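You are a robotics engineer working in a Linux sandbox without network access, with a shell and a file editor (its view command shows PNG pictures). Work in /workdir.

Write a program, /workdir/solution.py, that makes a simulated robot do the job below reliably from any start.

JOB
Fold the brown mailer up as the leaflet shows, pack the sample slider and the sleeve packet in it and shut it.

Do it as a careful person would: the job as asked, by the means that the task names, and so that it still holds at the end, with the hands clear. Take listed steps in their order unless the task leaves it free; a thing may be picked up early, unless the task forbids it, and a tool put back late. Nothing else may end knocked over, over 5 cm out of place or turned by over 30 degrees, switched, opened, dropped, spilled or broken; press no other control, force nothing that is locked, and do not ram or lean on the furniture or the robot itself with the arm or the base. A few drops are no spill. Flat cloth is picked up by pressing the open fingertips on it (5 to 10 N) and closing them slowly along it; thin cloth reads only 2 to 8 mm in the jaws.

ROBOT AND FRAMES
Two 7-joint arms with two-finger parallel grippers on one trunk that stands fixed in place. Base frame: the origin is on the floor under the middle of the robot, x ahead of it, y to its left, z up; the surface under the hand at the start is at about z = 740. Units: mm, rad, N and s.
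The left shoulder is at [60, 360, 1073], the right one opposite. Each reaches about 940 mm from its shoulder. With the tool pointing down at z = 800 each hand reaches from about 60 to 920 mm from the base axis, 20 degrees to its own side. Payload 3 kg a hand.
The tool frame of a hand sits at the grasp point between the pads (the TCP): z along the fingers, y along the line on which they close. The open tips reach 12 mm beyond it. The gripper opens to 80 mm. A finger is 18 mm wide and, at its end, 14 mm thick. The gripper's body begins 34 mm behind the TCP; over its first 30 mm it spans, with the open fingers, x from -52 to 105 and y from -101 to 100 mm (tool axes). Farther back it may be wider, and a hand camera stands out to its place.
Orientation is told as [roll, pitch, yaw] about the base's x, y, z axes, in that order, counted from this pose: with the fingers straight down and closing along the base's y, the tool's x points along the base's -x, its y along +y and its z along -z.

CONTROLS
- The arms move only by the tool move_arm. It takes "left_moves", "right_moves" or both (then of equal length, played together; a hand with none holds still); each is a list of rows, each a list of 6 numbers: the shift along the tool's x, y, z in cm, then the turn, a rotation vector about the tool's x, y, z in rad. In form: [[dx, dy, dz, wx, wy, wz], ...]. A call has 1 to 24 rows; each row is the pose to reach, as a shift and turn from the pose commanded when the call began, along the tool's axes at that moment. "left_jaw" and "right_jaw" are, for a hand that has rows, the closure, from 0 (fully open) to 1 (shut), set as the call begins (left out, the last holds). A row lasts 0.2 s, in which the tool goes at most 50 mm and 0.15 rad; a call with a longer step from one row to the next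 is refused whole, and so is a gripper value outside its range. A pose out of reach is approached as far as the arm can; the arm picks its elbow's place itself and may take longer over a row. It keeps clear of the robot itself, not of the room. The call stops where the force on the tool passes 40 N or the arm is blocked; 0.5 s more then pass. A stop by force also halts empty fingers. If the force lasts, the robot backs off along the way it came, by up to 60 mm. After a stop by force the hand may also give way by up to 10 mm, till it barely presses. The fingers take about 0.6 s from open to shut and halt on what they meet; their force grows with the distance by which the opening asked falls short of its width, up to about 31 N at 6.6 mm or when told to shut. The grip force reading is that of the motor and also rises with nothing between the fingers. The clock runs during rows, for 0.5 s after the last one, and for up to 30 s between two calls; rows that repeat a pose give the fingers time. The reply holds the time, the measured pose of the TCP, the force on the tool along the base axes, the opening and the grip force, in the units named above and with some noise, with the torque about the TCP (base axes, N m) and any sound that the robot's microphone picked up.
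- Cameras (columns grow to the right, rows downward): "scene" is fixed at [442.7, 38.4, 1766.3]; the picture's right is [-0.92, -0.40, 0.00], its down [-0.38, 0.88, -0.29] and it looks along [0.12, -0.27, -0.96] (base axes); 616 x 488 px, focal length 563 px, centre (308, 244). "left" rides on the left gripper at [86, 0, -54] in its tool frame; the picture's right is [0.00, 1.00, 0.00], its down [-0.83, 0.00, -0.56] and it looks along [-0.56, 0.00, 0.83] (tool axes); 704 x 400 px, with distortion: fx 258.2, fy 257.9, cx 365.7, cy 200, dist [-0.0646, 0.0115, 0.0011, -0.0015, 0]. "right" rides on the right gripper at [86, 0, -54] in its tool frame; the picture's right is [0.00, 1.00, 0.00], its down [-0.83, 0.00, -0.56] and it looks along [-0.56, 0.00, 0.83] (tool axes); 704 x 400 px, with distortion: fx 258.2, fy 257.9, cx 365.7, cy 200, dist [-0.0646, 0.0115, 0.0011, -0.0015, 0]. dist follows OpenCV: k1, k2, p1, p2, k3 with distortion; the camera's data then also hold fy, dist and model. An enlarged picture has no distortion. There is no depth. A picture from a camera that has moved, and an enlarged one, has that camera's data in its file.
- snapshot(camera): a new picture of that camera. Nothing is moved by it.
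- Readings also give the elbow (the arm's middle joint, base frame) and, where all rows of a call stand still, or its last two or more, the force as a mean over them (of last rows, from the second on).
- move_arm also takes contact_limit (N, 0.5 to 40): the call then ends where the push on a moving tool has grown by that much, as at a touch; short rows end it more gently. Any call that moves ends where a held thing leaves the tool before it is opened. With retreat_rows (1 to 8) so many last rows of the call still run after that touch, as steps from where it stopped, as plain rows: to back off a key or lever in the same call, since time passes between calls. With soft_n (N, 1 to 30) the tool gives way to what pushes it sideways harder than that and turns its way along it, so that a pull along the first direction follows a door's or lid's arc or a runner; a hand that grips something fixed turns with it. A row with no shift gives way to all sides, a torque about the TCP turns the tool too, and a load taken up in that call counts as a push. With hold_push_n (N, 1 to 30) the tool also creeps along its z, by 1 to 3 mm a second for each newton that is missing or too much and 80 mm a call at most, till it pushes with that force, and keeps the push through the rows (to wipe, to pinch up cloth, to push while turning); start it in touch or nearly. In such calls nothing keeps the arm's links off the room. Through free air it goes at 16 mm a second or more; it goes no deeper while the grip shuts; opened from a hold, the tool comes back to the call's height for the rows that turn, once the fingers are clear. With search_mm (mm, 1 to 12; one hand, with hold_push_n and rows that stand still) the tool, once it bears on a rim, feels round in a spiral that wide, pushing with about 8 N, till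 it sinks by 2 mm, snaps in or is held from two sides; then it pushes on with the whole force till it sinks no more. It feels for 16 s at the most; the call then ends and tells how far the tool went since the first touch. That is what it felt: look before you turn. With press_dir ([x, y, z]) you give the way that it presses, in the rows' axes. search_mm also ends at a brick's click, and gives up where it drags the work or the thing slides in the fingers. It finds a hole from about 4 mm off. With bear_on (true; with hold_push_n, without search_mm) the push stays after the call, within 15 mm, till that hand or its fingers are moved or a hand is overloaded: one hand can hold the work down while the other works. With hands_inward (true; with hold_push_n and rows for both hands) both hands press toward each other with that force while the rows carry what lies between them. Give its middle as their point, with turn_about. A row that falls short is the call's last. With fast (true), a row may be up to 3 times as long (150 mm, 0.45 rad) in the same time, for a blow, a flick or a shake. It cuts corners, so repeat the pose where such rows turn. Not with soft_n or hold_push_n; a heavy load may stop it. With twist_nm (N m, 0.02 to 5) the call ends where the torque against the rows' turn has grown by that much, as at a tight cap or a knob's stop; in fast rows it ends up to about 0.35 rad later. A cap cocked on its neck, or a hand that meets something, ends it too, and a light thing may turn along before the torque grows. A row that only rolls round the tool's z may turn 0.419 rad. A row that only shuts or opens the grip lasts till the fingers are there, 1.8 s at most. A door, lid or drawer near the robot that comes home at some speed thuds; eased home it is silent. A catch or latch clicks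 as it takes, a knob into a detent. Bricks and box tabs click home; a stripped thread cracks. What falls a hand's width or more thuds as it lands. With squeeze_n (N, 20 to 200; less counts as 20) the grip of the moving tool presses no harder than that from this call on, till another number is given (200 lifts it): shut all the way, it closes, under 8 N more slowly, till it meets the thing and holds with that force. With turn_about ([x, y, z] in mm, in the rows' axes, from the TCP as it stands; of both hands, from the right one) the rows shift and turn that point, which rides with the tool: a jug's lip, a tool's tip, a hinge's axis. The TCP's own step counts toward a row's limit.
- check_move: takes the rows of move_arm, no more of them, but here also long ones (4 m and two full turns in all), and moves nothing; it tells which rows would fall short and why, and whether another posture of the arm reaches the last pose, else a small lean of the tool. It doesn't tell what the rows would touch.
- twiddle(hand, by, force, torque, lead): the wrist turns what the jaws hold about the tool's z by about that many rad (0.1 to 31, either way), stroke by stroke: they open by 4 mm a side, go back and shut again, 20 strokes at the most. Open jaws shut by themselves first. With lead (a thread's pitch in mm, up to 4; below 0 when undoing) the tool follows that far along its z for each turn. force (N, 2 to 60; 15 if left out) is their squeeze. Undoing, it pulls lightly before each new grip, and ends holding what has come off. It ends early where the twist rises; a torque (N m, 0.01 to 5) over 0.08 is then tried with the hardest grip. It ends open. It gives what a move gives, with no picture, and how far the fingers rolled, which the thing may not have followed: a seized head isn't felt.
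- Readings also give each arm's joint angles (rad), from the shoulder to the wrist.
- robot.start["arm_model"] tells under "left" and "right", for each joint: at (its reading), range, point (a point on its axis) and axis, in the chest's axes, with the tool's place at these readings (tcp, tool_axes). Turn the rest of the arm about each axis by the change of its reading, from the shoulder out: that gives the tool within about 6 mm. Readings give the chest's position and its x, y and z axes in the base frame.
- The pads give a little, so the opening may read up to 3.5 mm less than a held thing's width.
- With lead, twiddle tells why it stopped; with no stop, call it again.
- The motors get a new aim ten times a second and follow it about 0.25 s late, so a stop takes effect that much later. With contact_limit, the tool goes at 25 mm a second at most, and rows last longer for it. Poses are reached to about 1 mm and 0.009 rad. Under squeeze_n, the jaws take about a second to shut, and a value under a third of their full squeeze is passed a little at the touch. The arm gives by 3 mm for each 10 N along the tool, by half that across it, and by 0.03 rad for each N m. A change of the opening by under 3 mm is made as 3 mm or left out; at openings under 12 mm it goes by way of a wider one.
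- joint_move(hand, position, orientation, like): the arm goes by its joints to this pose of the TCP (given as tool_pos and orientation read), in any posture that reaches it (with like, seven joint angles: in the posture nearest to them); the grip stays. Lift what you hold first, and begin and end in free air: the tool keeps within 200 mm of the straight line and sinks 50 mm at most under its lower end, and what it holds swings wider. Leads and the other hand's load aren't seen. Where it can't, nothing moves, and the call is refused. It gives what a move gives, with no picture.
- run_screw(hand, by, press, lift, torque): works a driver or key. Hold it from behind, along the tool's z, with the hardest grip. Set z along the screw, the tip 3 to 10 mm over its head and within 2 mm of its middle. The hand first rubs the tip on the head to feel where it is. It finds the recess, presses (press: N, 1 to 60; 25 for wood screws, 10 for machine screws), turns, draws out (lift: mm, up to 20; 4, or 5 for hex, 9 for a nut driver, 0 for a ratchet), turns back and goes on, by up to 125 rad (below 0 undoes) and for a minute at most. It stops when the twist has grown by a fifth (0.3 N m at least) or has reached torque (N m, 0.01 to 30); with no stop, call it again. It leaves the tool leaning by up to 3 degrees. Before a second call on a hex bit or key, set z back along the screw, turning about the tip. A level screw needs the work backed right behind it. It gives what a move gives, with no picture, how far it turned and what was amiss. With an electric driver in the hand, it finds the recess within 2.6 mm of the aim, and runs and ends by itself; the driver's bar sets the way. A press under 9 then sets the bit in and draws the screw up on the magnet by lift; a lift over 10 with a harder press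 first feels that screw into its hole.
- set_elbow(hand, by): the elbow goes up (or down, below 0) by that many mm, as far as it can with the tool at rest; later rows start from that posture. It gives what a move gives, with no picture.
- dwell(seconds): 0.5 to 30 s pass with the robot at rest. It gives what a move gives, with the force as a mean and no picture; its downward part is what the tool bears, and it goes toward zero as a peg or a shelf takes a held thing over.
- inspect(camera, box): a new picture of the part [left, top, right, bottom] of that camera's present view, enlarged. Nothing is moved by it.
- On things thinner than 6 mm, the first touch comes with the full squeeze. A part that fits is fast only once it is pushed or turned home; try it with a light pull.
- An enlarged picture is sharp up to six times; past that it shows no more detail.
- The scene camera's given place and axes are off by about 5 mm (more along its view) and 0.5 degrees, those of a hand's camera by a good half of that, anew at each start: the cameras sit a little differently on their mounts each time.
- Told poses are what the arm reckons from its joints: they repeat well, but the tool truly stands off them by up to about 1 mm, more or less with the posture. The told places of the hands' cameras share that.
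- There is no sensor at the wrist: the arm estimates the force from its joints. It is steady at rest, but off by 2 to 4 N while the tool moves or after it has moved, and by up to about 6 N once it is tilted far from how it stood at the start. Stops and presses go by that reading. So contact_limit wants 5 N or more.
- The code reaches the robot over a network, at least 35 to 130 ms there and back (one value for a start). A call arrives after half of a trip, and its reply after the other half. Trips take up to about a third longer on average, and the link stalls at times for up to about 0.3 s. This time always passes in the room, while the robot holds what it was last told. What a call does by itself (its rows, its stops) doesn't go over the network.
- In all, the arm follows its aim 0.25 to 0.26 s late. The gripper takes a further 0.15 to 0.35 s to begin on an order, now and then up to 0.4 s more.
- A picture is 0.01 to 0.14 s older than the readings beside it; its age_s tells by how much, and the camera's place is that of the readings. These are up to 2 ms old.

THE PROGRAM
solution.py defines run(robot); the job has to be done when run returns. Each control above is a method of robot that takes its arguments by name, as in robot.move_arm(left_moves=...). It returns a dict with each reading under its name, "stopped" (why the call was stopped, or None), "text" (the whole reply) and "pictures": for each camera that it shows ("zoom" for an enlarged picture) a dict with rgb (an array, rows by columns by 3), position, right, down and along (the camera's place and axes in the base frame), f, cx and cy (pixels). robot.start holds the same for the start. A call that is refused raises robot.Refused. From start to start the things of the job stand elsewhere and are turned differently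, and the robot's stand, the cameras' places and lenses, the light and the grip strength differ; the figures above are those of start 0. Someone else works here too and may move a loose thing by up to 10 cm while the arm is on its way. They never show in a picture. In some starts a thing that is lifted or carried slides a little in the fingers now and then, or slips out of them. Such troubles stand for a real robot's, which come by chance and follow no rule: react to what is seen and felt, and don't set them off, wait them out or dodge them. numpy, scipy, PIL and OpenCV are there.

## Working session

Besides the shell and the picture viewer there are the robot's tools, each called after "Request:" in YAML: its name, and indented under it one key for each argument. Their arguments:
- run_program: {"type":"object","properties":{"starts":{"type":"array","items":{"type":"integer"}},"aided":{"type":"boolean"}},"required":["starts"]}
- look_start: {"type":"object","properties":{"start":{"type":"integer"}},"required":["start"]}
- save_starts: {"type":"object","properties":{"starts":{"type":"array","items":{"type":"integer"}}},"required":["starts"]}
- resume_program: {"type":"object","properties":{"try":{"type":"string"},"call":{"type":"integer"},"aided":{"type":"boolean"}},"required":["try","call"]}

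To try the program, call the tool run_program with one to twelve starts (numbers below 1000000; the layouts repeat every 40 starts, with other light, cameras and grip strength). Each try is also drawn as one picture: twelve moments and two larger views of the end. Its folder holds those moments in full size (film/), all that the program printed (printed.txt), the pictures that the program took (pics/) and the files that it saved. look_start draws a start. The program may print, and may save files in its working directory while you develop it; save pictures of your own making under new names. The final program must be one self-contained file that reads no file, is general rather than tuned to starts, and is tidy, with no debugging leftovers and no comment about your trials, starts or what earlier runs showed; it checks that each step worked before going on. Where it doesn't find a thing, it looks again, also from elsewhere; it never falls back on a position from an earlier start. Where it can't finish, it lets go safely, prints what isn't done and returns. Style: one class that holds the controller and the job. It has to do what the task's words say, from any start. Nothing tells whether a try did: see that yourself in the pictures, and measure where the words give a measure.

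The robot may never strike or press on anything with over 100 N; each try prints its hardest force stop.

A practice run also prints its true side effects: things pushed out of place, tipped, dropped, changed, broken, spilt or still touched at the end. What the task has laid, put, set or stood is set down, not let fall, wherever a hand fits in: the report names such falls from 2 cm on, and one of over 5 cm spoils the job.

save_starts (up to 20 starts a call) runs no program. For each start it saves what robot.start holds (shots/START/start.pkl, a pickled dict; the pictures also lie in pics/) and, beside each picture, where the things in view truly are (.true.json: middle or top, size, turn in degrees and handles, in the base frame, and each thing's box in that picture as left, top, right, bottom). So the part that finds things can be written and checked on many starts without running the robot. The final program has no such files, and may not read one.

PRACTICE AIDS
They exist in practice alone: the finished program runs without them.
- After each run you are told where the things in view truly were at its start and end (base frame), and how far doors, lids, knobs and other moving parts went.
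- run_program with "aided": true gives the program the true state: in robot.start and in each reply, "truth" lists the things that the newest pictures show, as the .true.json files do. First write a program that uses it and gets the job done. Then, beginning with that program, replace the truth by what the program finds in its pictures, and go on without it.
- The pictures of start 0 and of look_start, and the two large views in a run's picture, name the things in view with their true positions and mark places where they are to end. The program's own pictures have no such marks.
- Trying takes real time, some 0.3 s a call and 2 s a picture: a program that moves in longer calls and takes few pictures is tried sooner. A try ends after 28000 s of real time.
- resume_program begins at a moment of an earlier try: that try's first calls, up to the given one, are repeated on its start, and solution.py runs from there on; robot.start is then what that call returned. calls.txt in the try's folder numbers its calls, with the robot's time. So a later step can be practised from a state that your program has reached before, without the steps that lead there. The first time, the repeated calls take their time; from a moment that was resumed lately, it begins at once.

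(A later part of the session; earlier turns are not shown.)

```bash
cd /workdir/dev; cat see.py
```

```text
    # Seeing

    def view(self, s):
        """A new picture from one hand's camera."""
        picture = self.keep(self.robot.snapshot(camera=HAND[s]))["pictures"][HAND[s]]
        return dict(picture, hand=s, axes=np.column_stack([picture[k] for k in ("right", "down", "along")]))

    def camera(self, view, mount=None):
        """Place and axes of a view's camera, corrected for how it sits on its mount and how its arm tilts."""
        mount = self.mount[view["hand"]] if mount is None else mount
        return (view["position"] + view["axes"] @ mount[:3],
                rot("xy", mount[6:]) @ view["axes"] @ rot("xyz", mount[3:6]))

    def project(self, view, points, mount=None):
        place, axes = self.camera(view, mount)
        local = (points - place) @ axes
        x, y = np.moveaxis(np.clip(local[..., :2] / np.maximum(local[..., 2:], 1), -2, 2), -1, 0)
        k1, k2, p1, p2, k3 = view["dist"]
        r2 = x * x + y * y
        gain = 1 + r2 * (k1 + r2 * (k2 + r2 * k3))
        return np.stack([view["cx"] + view["f"] * (x * gain + 2 * p1 * x * y + p2 * (r2 + 2 * x * x)),
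                         view["cy"] + view["fy"] * (y * gain + p1 * (r2 + 2 * y * y) + 2 * p2 * x * y)], -1) - 0.5

    @staticmethod
    def sample(image, pixels, outside=0.0):
        pixels = pixels.astype(np.float32)
        return cv2.remap(image, pixels[..., 0], pixels[..., 1], cv2.INTER_LINEAR, borderValue=[outside] * 3)

    def from_above(self, view, image, xs, ys, height=0.0):
        """The image laid out on a level grid of base x (rows) and y (columns)."""
        grid = np.stack(np.meshgrid(xs, ys, [TABLE + height], indexing="ij"), -1)[:, :, 0]
        return self.sample(image, self.project(view, grid))

    def colour(self, view, thing):
        """How strongly each pixel shows the colour of a thing; the table gives 0 in light and shade."""
        if thing not in view:
            r, g, b = np.moveaxis(view["rgb"].astype(np.float32) * self.balance[view["hand"]], -1, 0)
            if thing == "mailer":
                strength = r - b
            elif thing == "slider":
                strength = b - np.maximum(r, g)
            else:
                scale = view["f"] / (view["position"][2] - TABLE)
                around = ndimage.percentile_filter(g[4::8, 4::8], 60, int(22 * scale) + 1)
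                white = np.minimum(g, 1.25 * np.minimum(r, b)) - 1.1 * cv2.resize(around, g.shape[::-1])
                strength = np.maximum(white, 0) + 2 * np.maximum(g - np.maximum(r, b) - 3, 0)
                strength = ndimage.grey_closing(strength, int(7 * scale) | 1)
            view[thing] = np.maximum(strength, 0).astype(np.float32)
        return view[thing]

    def presence(self, view, thing):
        """Near 1 on a thing and near 0 elsewhere."""
        level = view["rgb"].astype(np.float32) @ self.balance[view["hand"]] + 90
        return np.clip(cv2.GaussianBlur(self.colour(view, thing) / level, (0, 0), 0.8) * 12 - 0.5, 0, 1)

    @staticmethod
    def placed(thing, state):
        """Rotation and shift that take each panel from its flat outline to the base frame."""
        panels, _, height = LOOKS[thing]
        frames = {}
        for name, (parent, point, direction, _) in panels.items():
            if parent is None:
                frames[name] = rot("z", state["yaw"]), vec(state["x"], state["y"], TABLE + height)
                continue
            turn = Rotation.from_rotvec(vec(*direction, 0) * np.radians(state.get(name, 0))).as_matrix()
            axes, shift = frames[parent]
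            frames[name] = axes @ turn, shift + axes @ (vec(*point, 0) - turn @ vec(*point, 0))
        return np.array([f[0] for f in frames.values()]), np.array([f[1] for f in frames.values()])

    def silhouette(self, view, thing, state):
        """The part of the picture that the thing covers, at twice the picture's size."""
        panels, thickness, _ = LOOKS[thing]
        mask = np.zeros((2 * view["rgb"].shape[0], 2 * view["rgb"].shape[1]), np.float32)
        for panel, axes, shift in zip(panels.values(), *self.placed(thing, state)):
            ring = rim(panel[3])[3]
            for depth in np.linspace(-0.5, 0.5, 5) * thickness:
                pixels = self.project(view, (ring + [0, 0, depth]) @ axes.T + shift)
                cv2.fillPoly(mask, [np.round(pixels * 16).astype(np.int32)], 1, shift=3)
        return mask

    def outline(self, view, thing, state):
        """Points on the thing's silhouette: their panel, place on it, place in the room, pixel,
        outward direction in the picture and the width in pixels of the cut edge that shows there."""
        panels, thickness, _ = LOOKS[thing]
        eye = self.camera(view)[0]
        mask = self.silhouette(view, thing, state)
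        parts = []
        for index, (panel, axes, shift) in enumerate(zip(panels.values(), *self.placed(thing, state))):
            points, along, outward, _ = rim(panel[3])
            to_eye = (eye - shift) @ axes - points
            cut = (outward * to_eye).sum(1) > 0
            points[:, 2] = np.sign(to_eye[:, 2]) * thickness / 2 * ~cut
            world = points @ axes.T + shift
            pixel = self.project(view, world)
            normal = (self.project(view, world + along @ axes.T) - pixel) @ [[0, 1], [-1, 0]]
            normal /= np.linalg.norm(normal, axis=1, keepdims=True) + 1e-9
            normal *= np.sign(((self.project(view, world + outward @ axes.T) - pixel) * normal).sum(1))[:, None]
            width = cut * np.abs(((self.project(view, world + axes[:, 2] * thickness) - pixel) * normal).sum(1))
            parts.append((np.full(len(points), index), points, world, pixel, normal, width))
        index, points, world, pixel, normal, width = map(np.concatenate, zip(*parts))
        offsets = (width[:, None] / 2 + [2, 4, 1]) * [1, 1, -1]
        covered = self.sample(mask, 2 * (pixel[:, None] + normal[:, None] * offsets[..., None]), 0.5)
        keep = (covered[:, :2].max(1) < 0.1) & (covered[:, 2] > 0.9)
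        return index[keep], points[keep], world[keep], pixel[keep], normal[keep], width[keep]

    def edges(self, view, thing, state, reach):
        """Pair silhouette points with the places within reach (pixels) where the thing's colour ends."""
        index, points, _, pixel, normal, width = self.outline(view, thing, state)
        if not len(index):
            return index, points, pixel, normal, width, 0
        steps = np.arange(-reach - 2.5, reach + 2.6, 0.5)
        profile = self.sample(cv2.GaussianBlur(self.colour(view, thing), (0, 0), 0.6),
                              pixel[:, None] + normal[:, None] * steps[:, None], np.nan)
        slope = profile[:, :-2] - profile[:, 2:]
        before, here, after = slope[:, 3:-5], slope[:, 4:-4], slope[:, 5:-3]
        inside, beyond = profile[:, :-10], profile[:, 10:]
        valid = (here >= before) & (here > after) & (inside - beyond > 12) & (beyond < 0.5 * inside)
        score = np.where(valid, here * (1 - beyond / (inside + 1)) ** 2, 0)
        found = np.flatnonzero(score.max(1) > 0)
        best = found, score.argmax(1)[found]
        offset = steps[5:-5][best[1]] + 0.25 * (before - after)[best] / (before - 2 * here + after)[best]
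        return (index[found], points[found], pixel[found] + normal[found] * offset[:, None], normal[found],
                width[found], len(index))

    def fit(self, views, thing, guess, spread, calibrate=False, reaches=(10, 6, 4, 3)):
        """Adjust the entries of a state that are named in spread (and the camera mounts, if asked) until
        the silhouettes lie on the pictures' edges. Returns the state and the share of points that agree."""
        names = list(spread)
        hands = sorted({view["hand"] for view in views}) if calibrate else []
        prior = np.r_[[guess.get(name, 0) for name in names], np.zeros(len(MOUNT) * len(hands))]
        sigma = np.r_[list(spread.values()), np.tile(MOUNT, len(hands))]
        values = np.concatenate([prior[:len(names)]] + [self.mount[s] for s in hands])

        def unpack(values):
            mounts = values[len(names):].reshape(-1, len(MOUNT))
            return dict(guess, **dict(zip(names, values))), dict(zip(hands, mounts))

        def residuals(values):
            state, mounts = unpack(values)
            axes, shifts = self.placed(thing, state)
            misses = []
            for view, (index, points, pixel, normal, _, _) in zip(views, pairs):
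                world = np.einsum("nij,nj->ni", axes[index], points) + shifts[index]
                misses.append(((self.project(view, world, mounts.get(view["hand"])) - pixel) * normal).sum(1))
            return np.concatenate(misses)

        for reach in reaches:
            pairs = [self.edges(view, thing, unpack(values)[0], reach) for view in views]
            noise = np.hypot(reach / 6, np.concatenate([pair[4] for pair in pairs]) / 2)
            for _ in range(5):
                miss = residuals(values)
                slopes = np.column_stack([(residuals(values + d) - miss) * 100 for d in np.eye(len(values)) / 100])
                weighted = slopes.T * (0.02 if calibrate else 0.2) / (noise ** 2 + miss ** 2)
                values = values - np.linalg.solve(weighted @ slopes + np.diag(sigma ** -2.0),
                                                  weighted @ miss + (values - prior) / sigma ** 2)
            self.mount.update(unpack(values)[1])
        agree = np.sum(np.abs(residuals(values)) < 3 * noise)
        return unpack(values)[0], agree / max(sum(pair[5] for pair in pairs), 20)

    def search(self, view, thing, guess, span, turn, band):
        """The state within span and turn of the guess that has the most of the thing's colour a band's
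        width inside its silhouette and the least outside."""
        _, _, world, pixel, normal, _ = self.outline(view, thing, guess)
        if not len(world):
            return guess
        place, axes = self.camera(view)
        chosen = slice(None, None, len(world) // 120 + 1)
        middle = vec(guess["x"], guess["y"], 0)
        rays = (world - place)[chosen]
        across = normal[chosen] @ axes[:, :2].T
        across -= rays * ((across * rays).sum(1) / (rays * rays).sum(1))[:, None]
        across *= band / np.linalg.norm(across, axis=1, keepdims=True)
        if np.ptp(world[:, 2]) < 20:
            across -= rays * across[:, 2:] / rays[:, 2:]
        points = np.r_[world[chosen] - across, world[chosen] + across] - middle
        steps = np.arange(-span, span + 1e-3, 0.7 * band)
        shifts = np.stack(np.meshgrid(steps, steps, [0]), -1).reshape(-1, 3) + middle
        image = self.presence(view, thing)
        best = -np.inf, guess
        for yaw in np.arange(-turn, turn + 1e-3, 50 * band / np.linalg.norm(points[:, :2], axis=1).max()):
            seen = self.sample(image, self.project(view, points @ rot("z", yaw).T + shifts[:, None]))
            scores = seen @ np.repeat([1, -1], len(rays))
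            if scores.max() > best[0]:
                x, y, _ = shifts[scores.argmax()]
                best = scores.max(), dict(guess, x=x, y=y, yaw=wrap(guess["yaw"] + yaw))
        return best[1]

    def spot(self, view, thing):
        """Look all over the table for a thing that lies flat; None if it does not show."""
        xs, ys = np.arange(self.edge - 150, self.edge + 440, 2.0), np.arange(-750, 750, 2.0)
        image = self.from_above(view, self.presence(view, thing), xs, ys, LOOKS[thing][2])
        _, _, stats, middles = cv2.connectedComponentsWithStats((image > 0.3).astype(np.uint8))
        area, span, turn, band = (1e5, 90, 180, 18) if thing == "mailer" else (3800, 20, 90, 7)
        misfit = np.abs(np.log(4 * stats[1:, cv2.CC_STAT_AREA] / area))
        for blob in np.argsort(misfit)[:min(6, np.sum(misfit < 1.5))] + 1:
            guess = dict(x=xs[int(middles[blob, 1])], y=ys[int(middles[blob, 0])], yaw=0.0)
            state, share = self.fit([view], thing, self.search(view, thing, guess, span, turn, band), LOOSE)
            if share > 0.6 and (thing != "packet" or self.striped(view, state)):
                return state
        return None

    def striped(self, view, state):
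        """Whether one long edge of a would-be packet is green and the other white."""
        axes, shift = (frames[0] for frames in self.placed("packet", state))
        grid = np.stack(np.meshgrid(np.arange(-30, 31, 3), [-17.5, 17.5], [0]), -1)[:, :, 0]
        rgb = self.sample(view["rgb"], self.project(view, grid @ axes.T + shift)) * self.balance[view["hand"]]
        return np.ptp(np.median((rgb[..., 1] - rgb[..., 0]) / (rgb[..., 1] + 20), 1)) > 0.07

    def sticks_out(self, views, state, fold, angle):
        """How much card shows where it would only be if one fold stood at another angle, from 0 to 1."""
        seen = []
        for view in views:
            expected = ndimage.maximum_filter(self.silhouette(view, "mailer", state), 15)
            beyond = self.silhouette(view, "mailer", dict(state, **{fold: angle})) > expected
            muted = 4.0 * view["rgb"][..., 2] > view["rgb"][..., 0]
            seen.append((self.presence(view, "mailer") * muted)[beyond[::2, ::2]])
        return np.concatenate(seen).sum() / (sum(map(len, seen)) + 30)

    def read_table(self, views):
        """Find the table's front edge and take each camera's white balance from the grey top."""
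        xs, ys = np.arange(240, 600, 1.0), np.arange(-420, 421, 6.0)
        rises = []
        for view in views:
            grey = self.from_above(view, view["rgb"].astype(np.float32).mean(2), xs, ys)
            rises.append(grey[6:] - grey[:-6])
        self.edge = xs[3 + np.median(np.hstack(rises), 1).argmax()]
        for view in views:
            top = self.from_above(view, view["rgb"], np.arange(15, 400, 6.0) + self.edge, ys).reshape(-1, 3) + 1.0
            self.balance[view["hand"]] = np.median(top[:, 1:2] / top, 0).astype(np.float32)
```

```bash
cd /workdir/dev; sed -n 1,330p job.py
```

```text
    def aim_camera(self, eye, target):
        """The hand's pose that puts its camera at eye with target in the clear part of the picture."""
        dx, dy, dz = target - eye
        tilt = np.degrees(np.arctan2(np.hypot(dx, dy), -dz))
        return reaching(eye, rot("z", np.degrees(np.arctan2(dy, dx))) @ facing(0, 22 - tilt), CAMERA)

    def overview(self, shift=(0, 0, 0)):
        """Both cameras' pictures of the whole table."""
        poses = {s: [shifted(self.aim[s], 0, 0, max(TABLE + 180 - self.aim[s][0][2], 0)),
                     shifted((vec(420, -220 * s, TABLE + 500), facing(0, 6)), *shift)] for s in HAND}
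        self.play(poses, 80)
        return [self.view(s) for s in HAND]

    def survey(self, *names):
        """Find things that lie flat anywhere on the table, from further places if need be."""
        missing = list(names)
        for shift in ((0, 0, 0), (110, 70, -70), (60, -110, -120), (-40, 0, 40)):
            views = self.overview(shift)
            if self.edge is None:
                self.read_table(views)
            for thing in list(missing):
                state = self.spot(views[0], thing) or self.spot(views[1], thing)
                if state:
                    self.things[thing] = self.fit(views, thing, state, LOOSE)[0]
                    missing.remove(thing)
            if not missing:
                return views
        raise Setback("cannot see the " + " or the ".join(missing))

    def calibrate(self):
        """Learn how the cameras sit on their mounts from views of the flat blank from several sides."""
        for s in HAND:
            self.swing_arm(s, (vec(420, -220 * s, TABLE + 500), facing(0, 6)))
        for _ in range(3):
            views = self.survey("mailer")
            middle = self.to_base(RIGHT, (vec(0, 60, 0), np.eye(3)))[0]
            for s in HAND:
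                self.play({-s: [(vec(400, 400 * s, TABLE + 410), facing(0))]})
                for yaw, height, back in ((0, 380, 80), (70 * s, 330, 120), (-50 * s, 300, 26)):
                    eye = middle + rot("z", yaw) @ vec(-back, 0, height)
                    self.play({s: [self.aim_camera(eye, middle)]}, hold=2, may_stop=True)
                    views.append(self.view(s))
            self.play({LEFT: [(vec(400, 400, TABLE + 410), facing(0))]})
            state, _ = self.fit(views, "mailer", self.box, LOOSE, calibrate=True, reaches=(10, 6, 4, 3, 3))
            if all(self.fit([view], "mailer", state, dict(x=0.1), reaches=(3,))[1] > 0.7 for view in views):
                return
            self.mount = {s: np.zeros_like(MOUNT) for s in HAND}
        raise Setback("the pictures of the blank do not agree")

    def inspect(self, **folds):
        """Look at the mailer with the free hands and bring its pose and folds up to date.
        folds: what has changed since the last look, as name=(expected angle, spread)."""
        spread = dict({name: 2 for name in LOOKS["mailer"][0] if name != "floor"}, **LOOSE)
        guess = dict(self.box)
        for name, (angle, width) in folds.items():
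            guess[name.replace("_", " ")], spread[name.replace("_", " ")] = angle, width
        for back, height in ((120, 370), (70, 400)):
            origin, views = self.frame()[0], []
            for s in HAND:
                if s != self.holder:
                    eye = vec(max(origin[0], 430) - back, origin[1] - 270 * s, TABLE + height)
                    self.withdraw(s)
                    self.swing_arm(s, self.aim_camera(eye, origin + [0, 0, 50]))
                    self.jaws(s, 80)
                    views.append(self.view(s))
            state, share = self.fit(views, "mailer", guess, spread, reaches=WIDE)
            if not self.holder and share < 0.8:
                found = self.search(views[0], "mailer", guess, 120, 40, 12)
                state, share = self.fit(views, "mailer", found, spread, reaches=WIDE)
            if share > (0.4 if self.holder else 0.75):
                self.confirm(views, state)
                return views
        raise Setback("the mailer does not look as it should")

    def confirm(self, views, state):
        """Accept a new state of the mailer if no flap that was folded shows where it stood before."""
        for fold in LOOKS["mailer"][0]:
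            old, new = self.box.get(fold, 0), state.get(fold, 0)
            if abs(new - old) > 15 and self.sticks_out(views, state, fold, old) > 0.4:
                raise Setback(f"the {fold} did not stay folded")
        self.things["mailer"] = state

    # The slider and the packet

    def pick_up(self, thing):
        """Take an item across its width, by its upper half, and lift it a little. Returns the hand."""
        for _ in range(6):
            s = RIGHT if self.things[thing]["y"] < 0 else LEFT
            self.play({s: [self.over(thing, 200), self.over(thing, 110)]}, 80, hold=1)
            state = self.spot(self.view(s), thing)
            if not state:
                self.survey(thing)
                continue
            known, self.things[thing] = self.things[thing], state
            if distance(state, known) > 15:
                continue
            self.play({s: [self.over(thing, 110), self.over(thing, 50)]}, 64)
            closer, share = self.fit([self.view(s)], thing, state, LOOSE)
            if share < 0.35 or distance(closer, state) > 5:
                continue
            if self.play({s: [self.over(thing, 20)]}, step=4, may_stop=True, contact_limit=10):
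                self.jaws(s, 0, hold=4)
                self.play({s: [self.over(thing, 33)]}, step=5, may_stop=True)
                if self.carries(s):
                    return s
            self.jaws(s, 80, hold=2)
            self.play({s: [shifted(self.aim[s], 0, 0, 90)]})
        raise Setback(f"cannot pick up the {thing}")

    def over(self, thing, height):
        """The hand's pose above an item. Beside the standing box it leans, so that its body clears the walls."""
        state = self.things[thing]
        axes = rot("z", wrap(state["yaw"], 180))
        toward_box = (self.frame()[0] - [state["x"], state["y"], 0]) @ axes[:, 1]
        roll = 10 * np.sign(toward_box) * (self.box_begun() and distance(state, self.box) < 220)
        return vec(state["x"], state["y"], TABLE + height + abs(roll) / 4), axes @ facing(0, -5, roll)

    def carries(self, s):
        return 38 < self.gap(s) < 48

    def keep_out(self, xs, ys, course):
        """The parts of the table that the blank and the hands will sweep."""
        mask = np.zeros((len(xs), len(ys)), np.uint8)

        def cover(points):
            cells = (np.asarray(points)[:, 1::-1] - [ys[0], xs[0]]) / (xs[1] - xs[0])
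            cv2.fillPoly(mask, [np.round(cells).astype(np.int32)], 1)

        for state in course + [dict(x=x, y=0, yaw=-90) for x in (self.goal(), max(self.goal() - 108, 424))]:
            for panel, axes, shift in zip(LOOKS["mailer"][0].values(), *self.placed("mailer", state)):
                cover(np.c_[panel[3], np.zeros(len(panel[3]))] @ axes.T + shift)
        goal = vec(max(self.goal(), 424), 0)
        cover(goal + rectangle(-32, 32, -345, 345))
        cover(goal + rectangle(-110, 170, -215, 215))
        return ndimage.distance_transform_edt(mask == 0) * (xs[1] - xs[0]) < 22

    def clear_away(self, thing, views, course):
        """Move an item to the nearest bare place if it lies in the way. Returns whether it did."""
        xs, ys = np.arange(self.edge - 60, self.edge + 480, 4), np.arange(-700, 700, 4)
        state = self.things[thing]
        offsets = np.stack(np.meshgrid(*[np.arange(-60, 61, 4)] * 2, [0], indexing="ij"), -1)[:, :, 0]
        footprint = (np.abs(offsets @ rot("z", state["yaw"]))[..., :2] <= LOOKS[thing][0]["body"][3][2]).all(-1)
        away = np.hypot(xs[:, None] - state["x"], ys - state["y"])
        swept = ndimage.binary_dilation(self.keep_out(xs, ys, course), footprint)
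        if not swept.flat[away.argmin()]:
            return False
        view = views[int(state["y"] > 0)]
        rgb = self.from_above(view, view["rgb"], xs, ys) * self.balance[view["hand"]]
        grey = rgb.mean(2) / np.median(rgb[20:100, 70:-70].mean(2))
        bare = (np.abs(np.log(grey + 0.01)) < 0.45) & (np.ptp(rgb, axis=2) < 0.2 * rgb.max(2)) | (away < 70)
        bare[xs < self.edge + 5] = False
        taken = swept | ndimage.binary_dilation(~ndimage.median_filter(bare, 3), footprint)
        cost = np.where(ndimage.binary_dilation(taken, iterations=5) | (xs[:, None] > self.edge + 300), np.inf, away)
        if np.isinf(cost.min()):
            raise Setback(f"there is no room to put the {thing} aside")
        row, column = np.unravel_index(cost.argmin(), cost.shape)
        s = self.pick_up(thing)
        self.things[thing].update(x=xs[row], y=ys[column])
        if self.play({s: [self.over(thing, 30)]}, step=20, may_stop=True):
            self.play({s: [self.over(thing, 19.5)]}, step=2.5, may_stop=True, contact_limit=8)
        self.jaws(s, 80, hold=2)
        return True

    def lies_in_box(self, views, thing):
        """Whether the slider's blue or the packet's white covers a part of the box's floor."""
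        origin, axes = self.frame()
        level = np.stack(np.meshgrid(np.arange(-76, 77, 2), np.arange(-32, 45, 2), [21]), -1)[:, :, 0] @ axes.T + origin
        areas = []
        for view in views:
            rgb = self.sample(cv2.GaussianBlur(view["rgb"], (0, 0), 1), self.project(view, level))
            rgb = rgb * self.balance[view["hand"]]
            blue = rgb[..., 2] > 1.3 * rgb[..., :2].max(2) + 5
            white = rgb.min(2) > np.maximum(0.72 * rgb.max(2), 2 * np.median(rgb.min(2)) + 5)
            areas.append(4 * np.sum(blue if thing == "slider" else white))
        return max(areas) > 1200

    def glance(self, s):
        """Bring the box's pose up to date with this hand's camera. Returns whether the box was found."""
        state, share = self.fit([self.view(s)], "mailer", self.box, LOOSE, reaches=WIDE)
        if share > 0.75 and distance(state, self.box) > 3:
            self.things["mailer"] = state
        return share > 0.75

    def pack(self, thing):
        """Carry an item low over the table, wide of the lid's wing, then over a side wall and down to the floor."""
        def carry(*places, axes=facing(FORWARD, 0, 5), step=20, **how):
            done = self.stroke(s, [(vec(*p), axes) for p in places], step=step, may_stop=True, **how)
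            if not self.carries(s):
                raise Setback(f"the {thing} slipped out of the fingers")
            return done

        if thing in self.lifted and self.lies_in_box([self.view(s) for s in HAND], thing):
            return
        s = self.pick_up(thing)
        self.lifted.add(thing)
        x, ((aside, behind, _), axes) = 34 * ITEMS[thing] * s, self.here(s)
        arrived = (carry((max(aside, 290), behind, 32), axes=axes)
                   and carry((290, min(behind, 20), 30), (250, -12, 30)) and self.glance(-s)
                   and carry((250, -12, 96), (x, -12, 96), (x, 2, 96), step=30))
        if arrived:
            carry((x, 2, 35.5), step=4, contact_limit=10)
        if not arrived or self.here(s)[0][2] > 48:
            carry((*self.here(s)[0][:2], 96), (250, -12, 96), (250, -12, 32))
            carry((250, -12, 20), step=2.5, contact_limit=8)
            self.things[thing].update(zip("xy", self.aim[s][0]), yaw=self.box["yaw"] + 90)
            raise Setback(f"the way into the box is not free for the {thing}")
        self.jaws(s, 52, hold=3)
        self.stroke(s, [(vec(*p), self.here(s)[1]) for p in ((x, 2, 90), (x, -14, 110), (250, -14, 140))], step=20)
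        if not self.lies_in_box(self.inspect(), thing):
            raise Setback(f"the {thing} does not show in the box")

    # Bringing the blank to the table's edge

    def goal(self):
        """Where the floor's middle lies when the front wall overhangs with room for the hand under it."""
        return np.clip(380, self.edge + 76, self.edge + 94)

    def course(self, turn, pull, count):
        """States of the blank as it turns about its centre of mass, which goes to pull short of its goal."""
        def lever(yaw):
            return 62 * vec(*cos_sin(yaw + 90))

        start = vec(self.box["x"], self.box["y"]) + lever(self.box["yaw"])
        travel = vec(self.goal() + 62 - pull, 0) - start
        states = []
        for t in np.linspace(0, 1, count + 1):
            yaw = self.box["yaw"] + turn * t
            x, y = start + travel * min(t * (2 if abs(turn) > 40 else 1), 1) - lever(yaw)
            states.append(dict(x=x, y=y, yaw=yaw))
        return states

    @staticmethod
    def notch(state, corner, clearance):
        """Where a shut hand stands in the notch between an ear and a side of the blank."""
        c, n = cos_sin(state["yaw"])
        axes = np.array([[c, -n], [n, c]])
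        return vec(state["x"], state["y"]) + axes @ (corner * (vec(139.7, 55.5) + clearance + TIP[:2] @ np.abs(axes)))

    def plan_slide(self):
        """The notch for the right hand, the turn and the pull that bring the blank furthest in one go."""
        def slack(state, corner):
            right, left = self.notch(state, corner, 1), self.notch(state, -corner, 1)
            stretch = max(np.linalg.norm(left - SHOULDER), np.linalg.norm(right * [1, -1] - SHOULDER))
            return min(REACH - stretch, min(left[0], right[0]) - 240, (left - right)[1] - 70)

        wanted, plans = wrap(-90 - self.box["yaw"]), []
        for corner in (vec(1, 1), vec(1, -1), vec(-1, 1), vec(-1, -1)):
            for pull in (0, 28, 55):
                for turn in np.linspace(wanted, 0, int(abs(wanted) / 4) + 2):
                    room = min(slack(state, corner) for state in self.course(turn, pull, 12))
                    if room > 0:
                        plans.append((abs(wanted - turn) + pull / 4 - room / 1000, corner, turn, pull))
                        break
        if not plans:
            raise Setback("the blank lies out of reach")
        return min(plans, key=lambda plan: plan[0])[1:]

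    def herd(self, corner, turn, pull):
        """Slide and turn the blank with a fingertip in each of two opposite notches of its outline."""
        def tips(states, clearance, heights):
            return {s: [(vec(*self.notch(state, corner * s, clearance), TABLE + TIP[2] + heights[s]), facing(0))
                        for state in states] for s in HAND}

        def skim(states, clearance, **how):
            done = self.play(tips(states, clearance, heights), may_stop=True, **how)
            for s in HAND:
                heights[s] += 0.8 * (TABLE + TIP[2] + 1.3 - self.pose(s)[0][2])
            return done

        self.play({s: [(vec(self.box["x"], self.box["y"] - 250 * s, TABLE + 180), facing(0))] for s in HAND})
        self.play(tips([self.box], 12, dict.fromkeys(HAND, 110)), may_stop=True)
        state, share = self.fit([self.view(s) for s in HAND], "mailer", self.box, LOOSE)
        if share < 0.6 or distance(state, self.box) > 6:
            return
        self.things["mailer"] = state
        legs = int((np.radians(abs(turn)) * 200 + distance(state, self.course(turn, pull, 1)[1])) / 40) + 1
        course = self.course(turn, pull, 4 * legs)
        heights = dict.fromkeys(HAND, 1.3)
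        if (self.play(tips([state], 12, dict.fromkeys(HAND, 10)), 0, may_stop=True)
                and skim([state], 12) and skim([state], 12) and skim([state], 1, step=4)
                and all(skim(course[first:first + 4], 1) for first in range(1, len(course), 4))):
            self.play(tips(course[-1:], 5, dict.fromkeys(HAND, 13)), may_stop=True)
        self.play({s: [shifted(self.aim[s], 0, 0, 100)] for s in HAND}, may_stop=True)

    def lay_out(self):
        """Lay the blank with its lid away from the robot and its front wall over the table's edge."""
        for _ in range(14):
            views = self.survey("mailer", *ITEMS)
            plan = self.plan_slide()
            if any(self.clear_away(thing, views, self.course(*plan[1:], 40)) for thing in ITEMS):
                continue
            errors = wrap(self.box["yaw"] + 90), self.box["x"] - self.goal() - 1, self.box["y"]
            if (np.abs(errors) < [2.5, 5, 12]).all():
                return
            self.herd(*plan)
        raise Setback("cannot bring the blank to the table's edge")

    # Folding

    @staticmethod
    def on_front(x, depth, wall=90, lean=0, floor=0, slack=0):
        """A grip on the front wall, depth from its crease, while the floor is tipped up about the back crease."""
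        (cf, sf), (cw, sw) = cos_sin(floor), cos_sin(wall)
        place = vec(x, 54 - (108 - slack) * cf - depth * cw, CARD / 2 + (108 - slack) * sf + depth * sw)
        return place, facing(OUTWARD, lean, 90 - wall)

    def raise_front(self):
        """Pin the blank, lift its front wall where it overhangs the table's edge and take hold of it."""
        def lift(angle, radius=62.3, pitch=30, along=-2, opening=80):
            c, n = cos_sin(angle)
            point = 70, -54 - radius * c - 1.5 * n, 1.5 + radius * n - 1.5 * c
            return reaching(point, facing(OUTWARD, 5 - pitch * 2 / 3, pitch), (0, opening / 2, along))

        if not self.box_begun():
            self.lay_out()
        self.inspect(front=(self.box.get("front", 0), 10))
        pin, start = facing(OUTWARD, 28, 0.4), int(np.clip(self.box["front"] - 2, 0, 60))
        self.approach(LEFT, (vec(35, 58, 80), pin))
        self.approach(RIGHT, shifted(lift(start, 78, 24), 0, 0, 70), WRIST_ROLLED)
        self.press(LEFT, (35, 58), pin, 22, 80)
        self.stroke(RIGHT, [lift(start, 78, 24), lift(start - 8, 73), lift(start - 8)], step=20)
        self.stroke(RIGHT, [lift(angle) for angle in range(start, 67, 6)] + [lift(66)], step=8)
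        self.box["front"] = 40
        self.jaws(RIGHT, 48)
        self.stroke(RIGHT, [lift(86, 45, 18, TIP[2], 48)], step=8)
        for _ in range(3):
            self.jaws(RIGHT, 16)
            self.stroke(RIGHT, [lift(106, 38, 0, TIP[2], 16)], step=4, turn=4, hold=2)
            self.stroke(RIGHT, [self.on_front(*HOLD[RIGHT], 90, 5)], step=4)
```

```bash
cd /workdir/dev; sed -n '331,$p' job.py
```

```text
            self.pinch(RIGHT, "front wall")
            if self.load(RIGHT) < 10:
                break
        else:
            raise Setback("the front wall's edge is caught in the fingers")
        self.holder = RIGHT
        self.box["front"] = 90
        self.stroke(LEFT, [(vec(35, 58, 35), pin)])

    def raise_back(self):
        """Hold the lid down and tip the floor over by the front wall, to break the back crease."""
        def tipped(angles, slack=0):
            return [self.on_front(*HOLD[RIGHT], max(90, a - 8), 5, a, slack * min(a / 15, 1)) for a in angles]

        prop = facing(OUTWARD, 30)
        self.hold(RIGHT)
        self.slide(np.clip(424, self.box["x"] - 108, self.box["x"]))
        if self.box.get("back", 0) < 45:
            self.approach(LEFT, (vec(60, 200, 45), prop))
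            self.jaws(LEFT, 20)
            self.press(LEFT, (60, 200), prop, 15, 0)
            self.stroke(RIGHT, tipped(range(8, 113, 8), 1))
            self.stroke(LEFT, [(vec(60, 200, 22), prop), (vec(70, 222, 30), prop), (vec(250, 222, 110), prop)])
            self.stroke(RIGHT, tipped(range(118, 143, 6), 1))
            self.wait(9)
            self.box["back"] = 69
            self.stroke(RIGHT, tipped(range(140, 5, -10)))
        self.stroke(RIGHT, tipped([0]), step=3)
        self.slide(max(self.goal(), 424))
        self.bear(RIGHT)
        self.inspect(back=(69, 6))
        if self.box["back"] < 58:
            raise Setback("the back wall does not stay up")

    def slide(self, x):
        """Push or pull the held box along the table."""
        self.play({self.holder: [shifted(self.aim[self.holder], x - self.box["x"], 0, 0)]}, step=15)
        self.box["x"] = x

    def fold_ears(self, s):
        """Sweep one side's two ears inward with a fingertip and hold each until its crease has set."""
        def sweeping(x, y, z, pitch):
            return reaching((x, y, z), facing(FORWARD, np.clip((110 - x) / 5, 0, 10), pitch), (0, 46.5, 8))

        def front(x, y, z=32):
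            return sweeping(x, y, z, 0)

        def back(x, y, z=33):
            return sweeping(x, y, z, 22)

        def behind(x, y, z=28):
            return reaching((x, y, z), facing(OUTWARD, 38), (0, -21.5, 8))

        self.hold(-s)
        self.approach(s, front(165, -80, 100))
        self.stroke(s, [front(*p) for p in ((165, -80), (141, -75), (139, -50), (129, -35), (115, -25), (102, -18),
                                            (87, -14), (73, -17), (60, -21), (50, -26))], step=10)
        self.wait(3)
        self.stroke(s, [front(*p) for p in ((60, -21), (78, -20), (98, -22), (125, -22), (190, -22, 90))], step=15)
        self.stroke(s, [behind(190, 88, 90)], 30)
        self.confirm([self.view(s)], {**self.box, HAND[s] + " front ear": 91})
        self.stroke(s, [behind(*p) for p in ((170, 88), (132, 88), (132, 60), (125, 40), (111, 20), (140, 30),
                                             (180, 40))], step=12)
        self.stroke(s, [behind(200, 30, 80), back(175, 30, 70)], 80)
        self.stroke(s, [back(*p) for p in ((158, 30), (155, 60), (138, 58), (124, 40), (106, 24), (92, 20), (78, 22),
                                           (62, 30), (52, 38))], step=10)
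        self.wait(3)
        self.stroke(s, [back(*p) for p in ((62, 30), (78, 22), (102, 18), (125, 18), (190, 20, 90))], step=15)
        self.inspect(**{HAND[s] + "_back_ear": (91, 2)})

    def tilt_front(self, wall):
        """Turn the held front wall about its crease to this angle."""
        start = self.here(self.holder)
        turn = 90 - np.degrees(np.arcsin(-start[1][2, 1])) - wall
        count = int(abs(turn) / 4) + 1
        self.stroke(self.holder, [turned(start, "x", turn * (i + 1) / count, (0, -54, 0)) for i in range(count)])
        self.box["front"] = wall

    def straddle_front(self, s, opening, posture=ELBOW_UP):
        """Lower the open fingers over the front wall, near this hand's end of it."""
        (x, depth), wall = self.holds[s], self.box["front"]
        axes = facing(OUTWARD, 5, min(90 - wall, 15))
        above, grip = ((self.on_front(x, d, wall)[0], axes) for d in (85, depth))
        self.approach(s, shifted(grip, 15, 0, 80), posture)
        self.jaws(s, opening)
        self.stroke(s, [above, grip], step=10)

    def hold(self, s):
        """See to it that this hand, and this hand alone, holds the unfinished box."""
        if not self.holder:
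            self.straddle_front(RIGHT, 36, WRIST_ROLLED)
            self.jaws(RIGHT, 12, hold=3)
            self.stroke(RIGHT, [self.on_front(*HOLD[RIGHT], 90, 5)], step=4, turn=2)
            self.pinch(RIGHT, "front wall")
            self.holder = RIGHT
            self.bear(RIGHT)
            self.inspect(front=(90, 1))
        if self.holder != s:
            self.tilt_front(85 if s == LEFT else 90)
            self.straddle_front(s, 16)
            self.pinch(s, "front wall")
            self.holder, old = s, self.here(-s)
            self.jaws(-s, 16)
            self.stroke(-s, [shifted(old, 0, 0, 60)])
            self.stroke(-s, [shifted(old, 150, 0, 110)], may_stop=True)
            self.bear(s)
            self.inspect()

    def shift_hold(self, outward):
        """Pass the box to the right hand, so that the left will take it afresh a little further in or out."""
        if self.holder == LEFT:
            self.holds[LEFT][0] += outward
            self.hold(RIGHT)

    @staticmethod
    def lower_tip(x, z, lean, opening):
        """A hand that closes across a side wall, with the end of its outer finger at x and z."""
        return reaching((x, 0, z), facing(FORWARD, lean), (0, -opening / 2, TIP[2]))

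    def raise_side(self, s):
        """Tip the box to get a fingertip under a side, and fold the outer wall up."""
        def tip(x, z):
            return self.lower_tip(x, z, 40, 80)

        def arc(angle, radius=110):
            c, n = cos_sin(angle)
            return tip(93.3 + radius * c + 2 * n, 1.5 + radius * n - 2 * c)

        self.hold(-s)
        self.clicks = 0
        grip = self.to_box(-s, self.pose(-s))[0], self.here(-s)[1]
        self.approach(s, tip(260, 80))
        self.stroke(-s, [turned(grip, "y", angle, (93.3, 0, 0)) for angle in (0, 2, 4, 6, 8)])
        self.stroke(s, [tip(250, 16), tip(205, 16)], step=15)
        self.stroke(-s, [turned(grip, "y", angle, (93.3, 0, 0)) for angle in (6, 4, 2, 0)])
        self.bear(-s, 12)
        self.stroke(s, [arc(angle) for angle in (20, 35, 50, 65, 80, 95)], step=15)
        self.wait(2)
        self.stroke(s, [arc(75), arc(55, 112), tip(185, 130), tip(240, 130)], step=20)
        self.inspect(**{HAND[s] + "_outer": (46, 8)})
        if self.box[HAND[s] + " outer"] < 30:
            self.shift_hold(-1)
            raise Setback(f"the {HAND[s]} wall did not come up")

    def square_up(self, s):
        """Pull the back wall upright by a lid wing and lean the holding hand in, so that its palm keeps
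        the back ear down."""
        def hook(x, y, z=135):
            return reaching((x, y, z), facing(INWARD, 72), (0, 40, 8))

        reach = 47
        for _ in range(3):
            self.tilt_front(85)
            self.approach(s, hook(190, 130))
            self.stroke(s, [hook(112, 130), hook(112, reach)], step=12)
            self.tilt_front(92.5)
            self.bear(-s, 14)
            self.stroke(s, [hook(112, 153), hook(112, 115), hook(190, 115)], step=12)
            self.inspect(back=(88, 8), lid=(-1, 2), front=(91.5, 1))
            if 85.5 < self.box["back"] < 90:
                return
            reach += np.clip(2 * (self.box["back"] - 88), -5, 5)
        self.shift_hold(1.5)
        raise Setback("the back wall does not stay upright")

    def roll_side(self, s):
        """Roll the inner wall over the ears and press its two tabs into the floor."""
        tip = self.lower_tip
        self.hold(-s)
        if self.clicks < 2:
            if not self.box_firm() and not (85.5 < self.box["back"] < 90 and self.box["front"] > 89):
                self.square_up(s)
            self.approach(s, tip(240, 130, 55, 42))
            self.stroke(s, [tip(240, 50, 55, 42)], 42)
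            self.stroke(s, [tip(*p, 42) for p in ((190, 41, 55), (96, 41, 55), (95.5, 40, 40), (95.5, 40, 12),
                                                  (95.5, 36, 0), (95.5, 23, 0))], step=10, turn=4.6)
            for opening in (32, 22):
                self.stroke(s, [tip(95.5, 23, 0, opening)], opening, hold=3, may_stop=True)
            for height in (12, 10, 9, 9):
                if self.clicks < 2:
                    self.clamp_side(s)
                    self.loosen(s)
                    self.seat_side(s, height)
            self.seat_side(s, 8)
            self.jaws(s, 24)
            self.stroke(s, [tip(95, 100, 0, 9.8), tip(200, 130, 0, 9.8)])
        if self.clicks < 2:
            raise Setback(f"the {HAND[s]} wall's tabs did not click home")
        self.box.update({HAND[s] + " " + name: angle for name, angle in (
            ("outer", 90), ("top", 86), ("inner", 94), ("front ear", 90), ("back ear", 90))}, back=89)
        self.tilt_front(89.5)
        self.bear(-s)
        self.inspect()

    def clamp_side(self, s):
        """Squeeze the inner wall against the outer one, and rock the hand where the tabs drag on the floor."""
        self.bear(-s, 12)
        self.stroke(s, [self.lower_tip(95, 23, 0, min(self.gap(s), 16))], 0, hold=6, may_stop=True, squeeze_n=20)
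        for lean in (2, 4, 6, 8, 10):
            if self.gap(s) > 10:
                self.stroke(s, [self.lower_tip(95, 23, lean, self.gap(s))], hold=1, may_stop=True)
        self.stroke(s, [self.lower_tip(95, 23, 0, 9.8)], turn=2, may_stop=True)
        self.bear(-s, 12)

    def loosen(self, s):
        """Hold a side wall so lightly that the fingers slide down it until the palm presses on its top."""
        opening = 8.8
        for _ in range(5):
            self.play({s: [self.aim[s]]}, 15, hold=1, may_stop=True, squeeze_n=200)
            self.play({s: [self.aim[s]]}, opening, hold=4, may_stop=True)
            if self.gap(s) > 10.3:
                opening -= 0.5
            elif self.readings[HAND[s] + "_gripper_force"] > 9:
                opening += 0.5
            else:
                return

    def seat_side(self, s, height):
        """Press on a side wall's top with the palm."""
        self.stroke(s, [self.lower_tip(95, height, 0, 9.8)], step=1.3, may_stop=True)
        self.stroke(s, [self.lower_tip(95, 23, 0, 9.8)], step=4, may_stop=True)

    def take_front(self, s):
        """Grip the finished box by its front wall, coming in ahead of the lid's wings."""
        if self.holder == s:
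            return
        grip = self.on_front(30, 50)
        self.approach(s, (vec(170, -112, 95), grip[1]))
        self.stroke(s, [shifted(grip, 0, -58, 41), shifted(grip, 0, -22, 38), shifted(grip, 0, -22, 0), grip], step=20)
        self.pinch(s, "front wall")
        self.holder = s
        self.bear(s)

    def let_go(self, **folds):
        """Let go of the finished box and look at it."""
        if self.holder:
            s, self.holder = self.holder, None
            grip = self.here(s)
            self.jaws(s, 80, hold=3)
            self.stroke(s, [shifted(grip, 0, -22, 4), shifted(grip, 0, -22, 42), shifted(grip, 0, -58, 48)], step=20)
        self.inspect(**folds)

    def fold_wing(self, s):
        """Sweep a wing forward and in, then pinch it flat against the lid so that it stays square."""
        def finger(x, y, opening=48):
            return reaching((x, y, 124), facing(INWARD, 80), (0, -opening / 2, TIP[2]))

        self.take_front(-s)
        self.approach(s, finger(190, 105))
        self.jaws(s, 48)
        self.stroke(s, [finger(*p) for p in ((120, 100), (118, 50), (104, 32), (84, 24), (64, 23), (50, 32),
                                             (47, 36))], step=10)
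        self.stroke(s, [finger(47, 43, 17)], 17, hold=3)
        self.wait(2.5)
        self.stroke(s, [finger(47, 36)], 48, hold=2)
        self.stroke(s, [finger(64, 23), finger(100, 23), finger(190, 23)], step=15)
        self.withdraw(s)
        self.let_go(**{HAND[s] + "_wing": (91, 6)})

    def turn_box(self, s):
        """Turn the box by its front wall so that its back faces the other hand."""
        self.take_front(s)
        self.bear(s, 3)
        start, origin, turn = self.aim[s], self.frame()[0], wrap(90 * s - 90 - self.box["yaw"])
        shift = vec(max(490 - origin[0], 0), -origin[1], 0)
        self.play({s: [shifted(turned(start, "z", turn * t, origin), *shift * t) for t in np.arange(1, 16) / 15]})
        self.box.update(x=origin[0] + shift[0], y=0, yaw=wrap(self.box["yaw"] + turn))
        self.let_go()

    @staticmethod
    def along_tuck(lid, tuck, distance, off=0):
        """A point that far along the tuck from its crease, and off its middle plane to the outside."""
        (cl, sl), (c, n) = cos_sin(lid), cos_sin(lid + tuck)
        return vec(0, 54 - 104.5 * sl - distance * n + off * c, 64.5 + 104.5 * cl + distance * c + off * n)

    def fold_tuck(self, s):
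        def grip(lid, tuck, distance=52):
            return self.along_tuck(lid, tuck, distance), facing(INWARD, 0, lid + tuck)

        self.approach(s, grip(0, 0, 110))
        self.stroke(s, [grip(0, 0)], step=15)
        self.pinch(s, "tuck")
        self.stroke(s, [grip(-min(6, angle / 5), angle) for angle in range(7, 92, 7)])
        self.wait(9)
        if not self.holds_card(s):
            raise Setback("the tuck slipped out of the fingers")
        self.stroke(s, [grip(-4, angle) for angle in range(85, 50, -8)])
        self.jaws(s, 48)
        self.box["tuck"] = 53
        self.stroke(s, [grip(-4, 53, 110)], step=15)

    def back_up(self, s):
        """Set two fingertips against the back wall, so that the box cannot slide away."""
        axes = rot("z", 90) @ facing(INWARD, 74)
        self.approach(s, (vec(0, 120, 90), axes), ELBOW_OUT)
        self.stroke(s, [(vec(0, 95, 52), axes), (vec(0, 68.3, 52), axes)], step=8)

    def close_lid(self, s):
        """Lower the lid with one fingertip curling the tuck in behind the front wall and the other on top."""
        opening = 32

        def straddle(lid, tuck, pitch=12):
            axes = facing(INWARD, 0, pitch)
            c, n = cos_sin(min(lid + tuck - pitch, 90))
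            lid_normal = vec(0, *cos_sin(lid))
            root = self.along_tuck(lid, tuck, 0, CARD / 2)
            along = self.along_tuck(lid, tuck, 1, CARD / 2) - root
            deepest = (CARD / 2 - (root + opening * axes[:, 1] - [0, 54, 64.5]) @ lid_normal) / (along @ lid_normal)
            point = self.along_tuck(lid, tuck, min(38 - TIP[1] * n, deepest), CARD / 2 + TIP[1] * c)
            return reaching(point, axes, (0, -opening / 2, TIP[2]))

        def on_lid(lid, y, pitch=0):
            c, n = cos_sin(lid)
            point = 0, y, 64.5 + ((54 - y) * c + CARD / 2) / n
            return reaching(point, facing(INWARD, 0, pitch), (0, opening / 2, TIP[2]))

        self.stroke(s, [shifted(straddle(0, 53), 0, -10, 45)], opening)
        self.stroke(s, [shifted(straddle(0, 53), 0, -6, 8)])
        self.stroke(s, [straddle(*p) for p in ((0, 53), (5, 59), (12, 70), (20, 82), (28, 93), (36, 103), (44, 112),
                                               (52, 119, 14), (58, 119, 18), (64, 114, 20), (70, 108, 20))], step=5)
        for point in ((72, -16, 12), (76, -22, 4), (82, -25), (87, -25), (92, -25)):
            self.stroke(s, [on_lid(*point)], step=3)
        self.wait(8)
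        self.stroke(s, [shifted(self.here(s), 0, 0, 8), shifted(self.here(s), 0, 0, 70)], step=10)
        self.stroke(-s, [shifted(self.here(-s), 0, 40, 0), shifted(self.here(-s), 0, 70, 100)])

    def shut(self):
        self.back_up(RIGHT)
        if self.box["tuck"] < 40:
            self.fold_tuck(LEFT)
        self.close_lid(LEFT)
        self.inspect(lid=(90, 5), tuck=(90, 2))
        if self.box["lid"] < 84:
            raise Setback("the lid does not stay down")

    # The job

    def steps(self):
        return [("finding the blank", self.calibrate),
                ("raising the front wall", self.raise_front),
                ("raising the back wall", self.raise_back),
                ("folding the left ears in", self.fold_ears, LEFT),
                ("folding the right ears in", self.fold_ears, RIGHT),
                ("raising the right wall", self.raise_side, RIGHT),
                ("locking the right wall", self.roll_side, RIGHT),
                ("raising the left wall", self.raise_side, LEFT),
                ("locking the left wall", self.roll_side, LEFT),
                ("letting the box stand", self.let_go),
                ("packing the slider", self.pack, "slider"),
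                ("packing the sleeve packet", self.pack, "packet"),
                ("folding the left wing", self.fold_wing, LEFT),
                ("folding the right wing", self.fold_wing, RIGHT),
                ("turning the box", self.turn_box, LEFT),
                ("shutting the lid", self.shut)]

    def box_begun(self):
        return "mailer" in self.things and self.box.get("front", 0) > 20

    def box_firm(self):
        """Whether a locked side wall keeps the front and back walls up."""
        return self.box["right inner"] > 45

    def recover(self):
        """Draw the working hands back, and look at the mailer afresh."""
        for s in HAND:
            if s != self.holder:
                self.back_off(s)
        if self.holder:
            self.bear(self.holder)
        if self.box_begun():
            sprung = dict(front=(50, 15), back=(min(self.box["back"], 70), 15))
            self.inspect(**({} if self.holder or self.box_firm() else sprung))

    def attempt(self, step, *arguments):
        for tries_left in reversed(range(TRIES)):
            try:
                if tries_left < TRIES - 1:
                    self.recover()
                return step(*arguments)
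            except (Setback, self.robot.Refused) as setback:
                if not tries_left:
                    raise
                print(f"Trying again: {setback}.")

    def run(self):
        steps = self.steps()
        try:
            while steps:
                self.attempt(*steps[0][1:])
                steps.pop(0)
            print("The mailer is folded, packed and shut.")
        except (Setback, self.robot.Refused) as trouble:
            self.holder = None
            for s in HAND:
                self.back_off(s)
            print(f"Stopped: {trouble}. Not done: {', '.join(step[0] for step in steps)}.")


def run(robot):
    Packer(robot).run()
```

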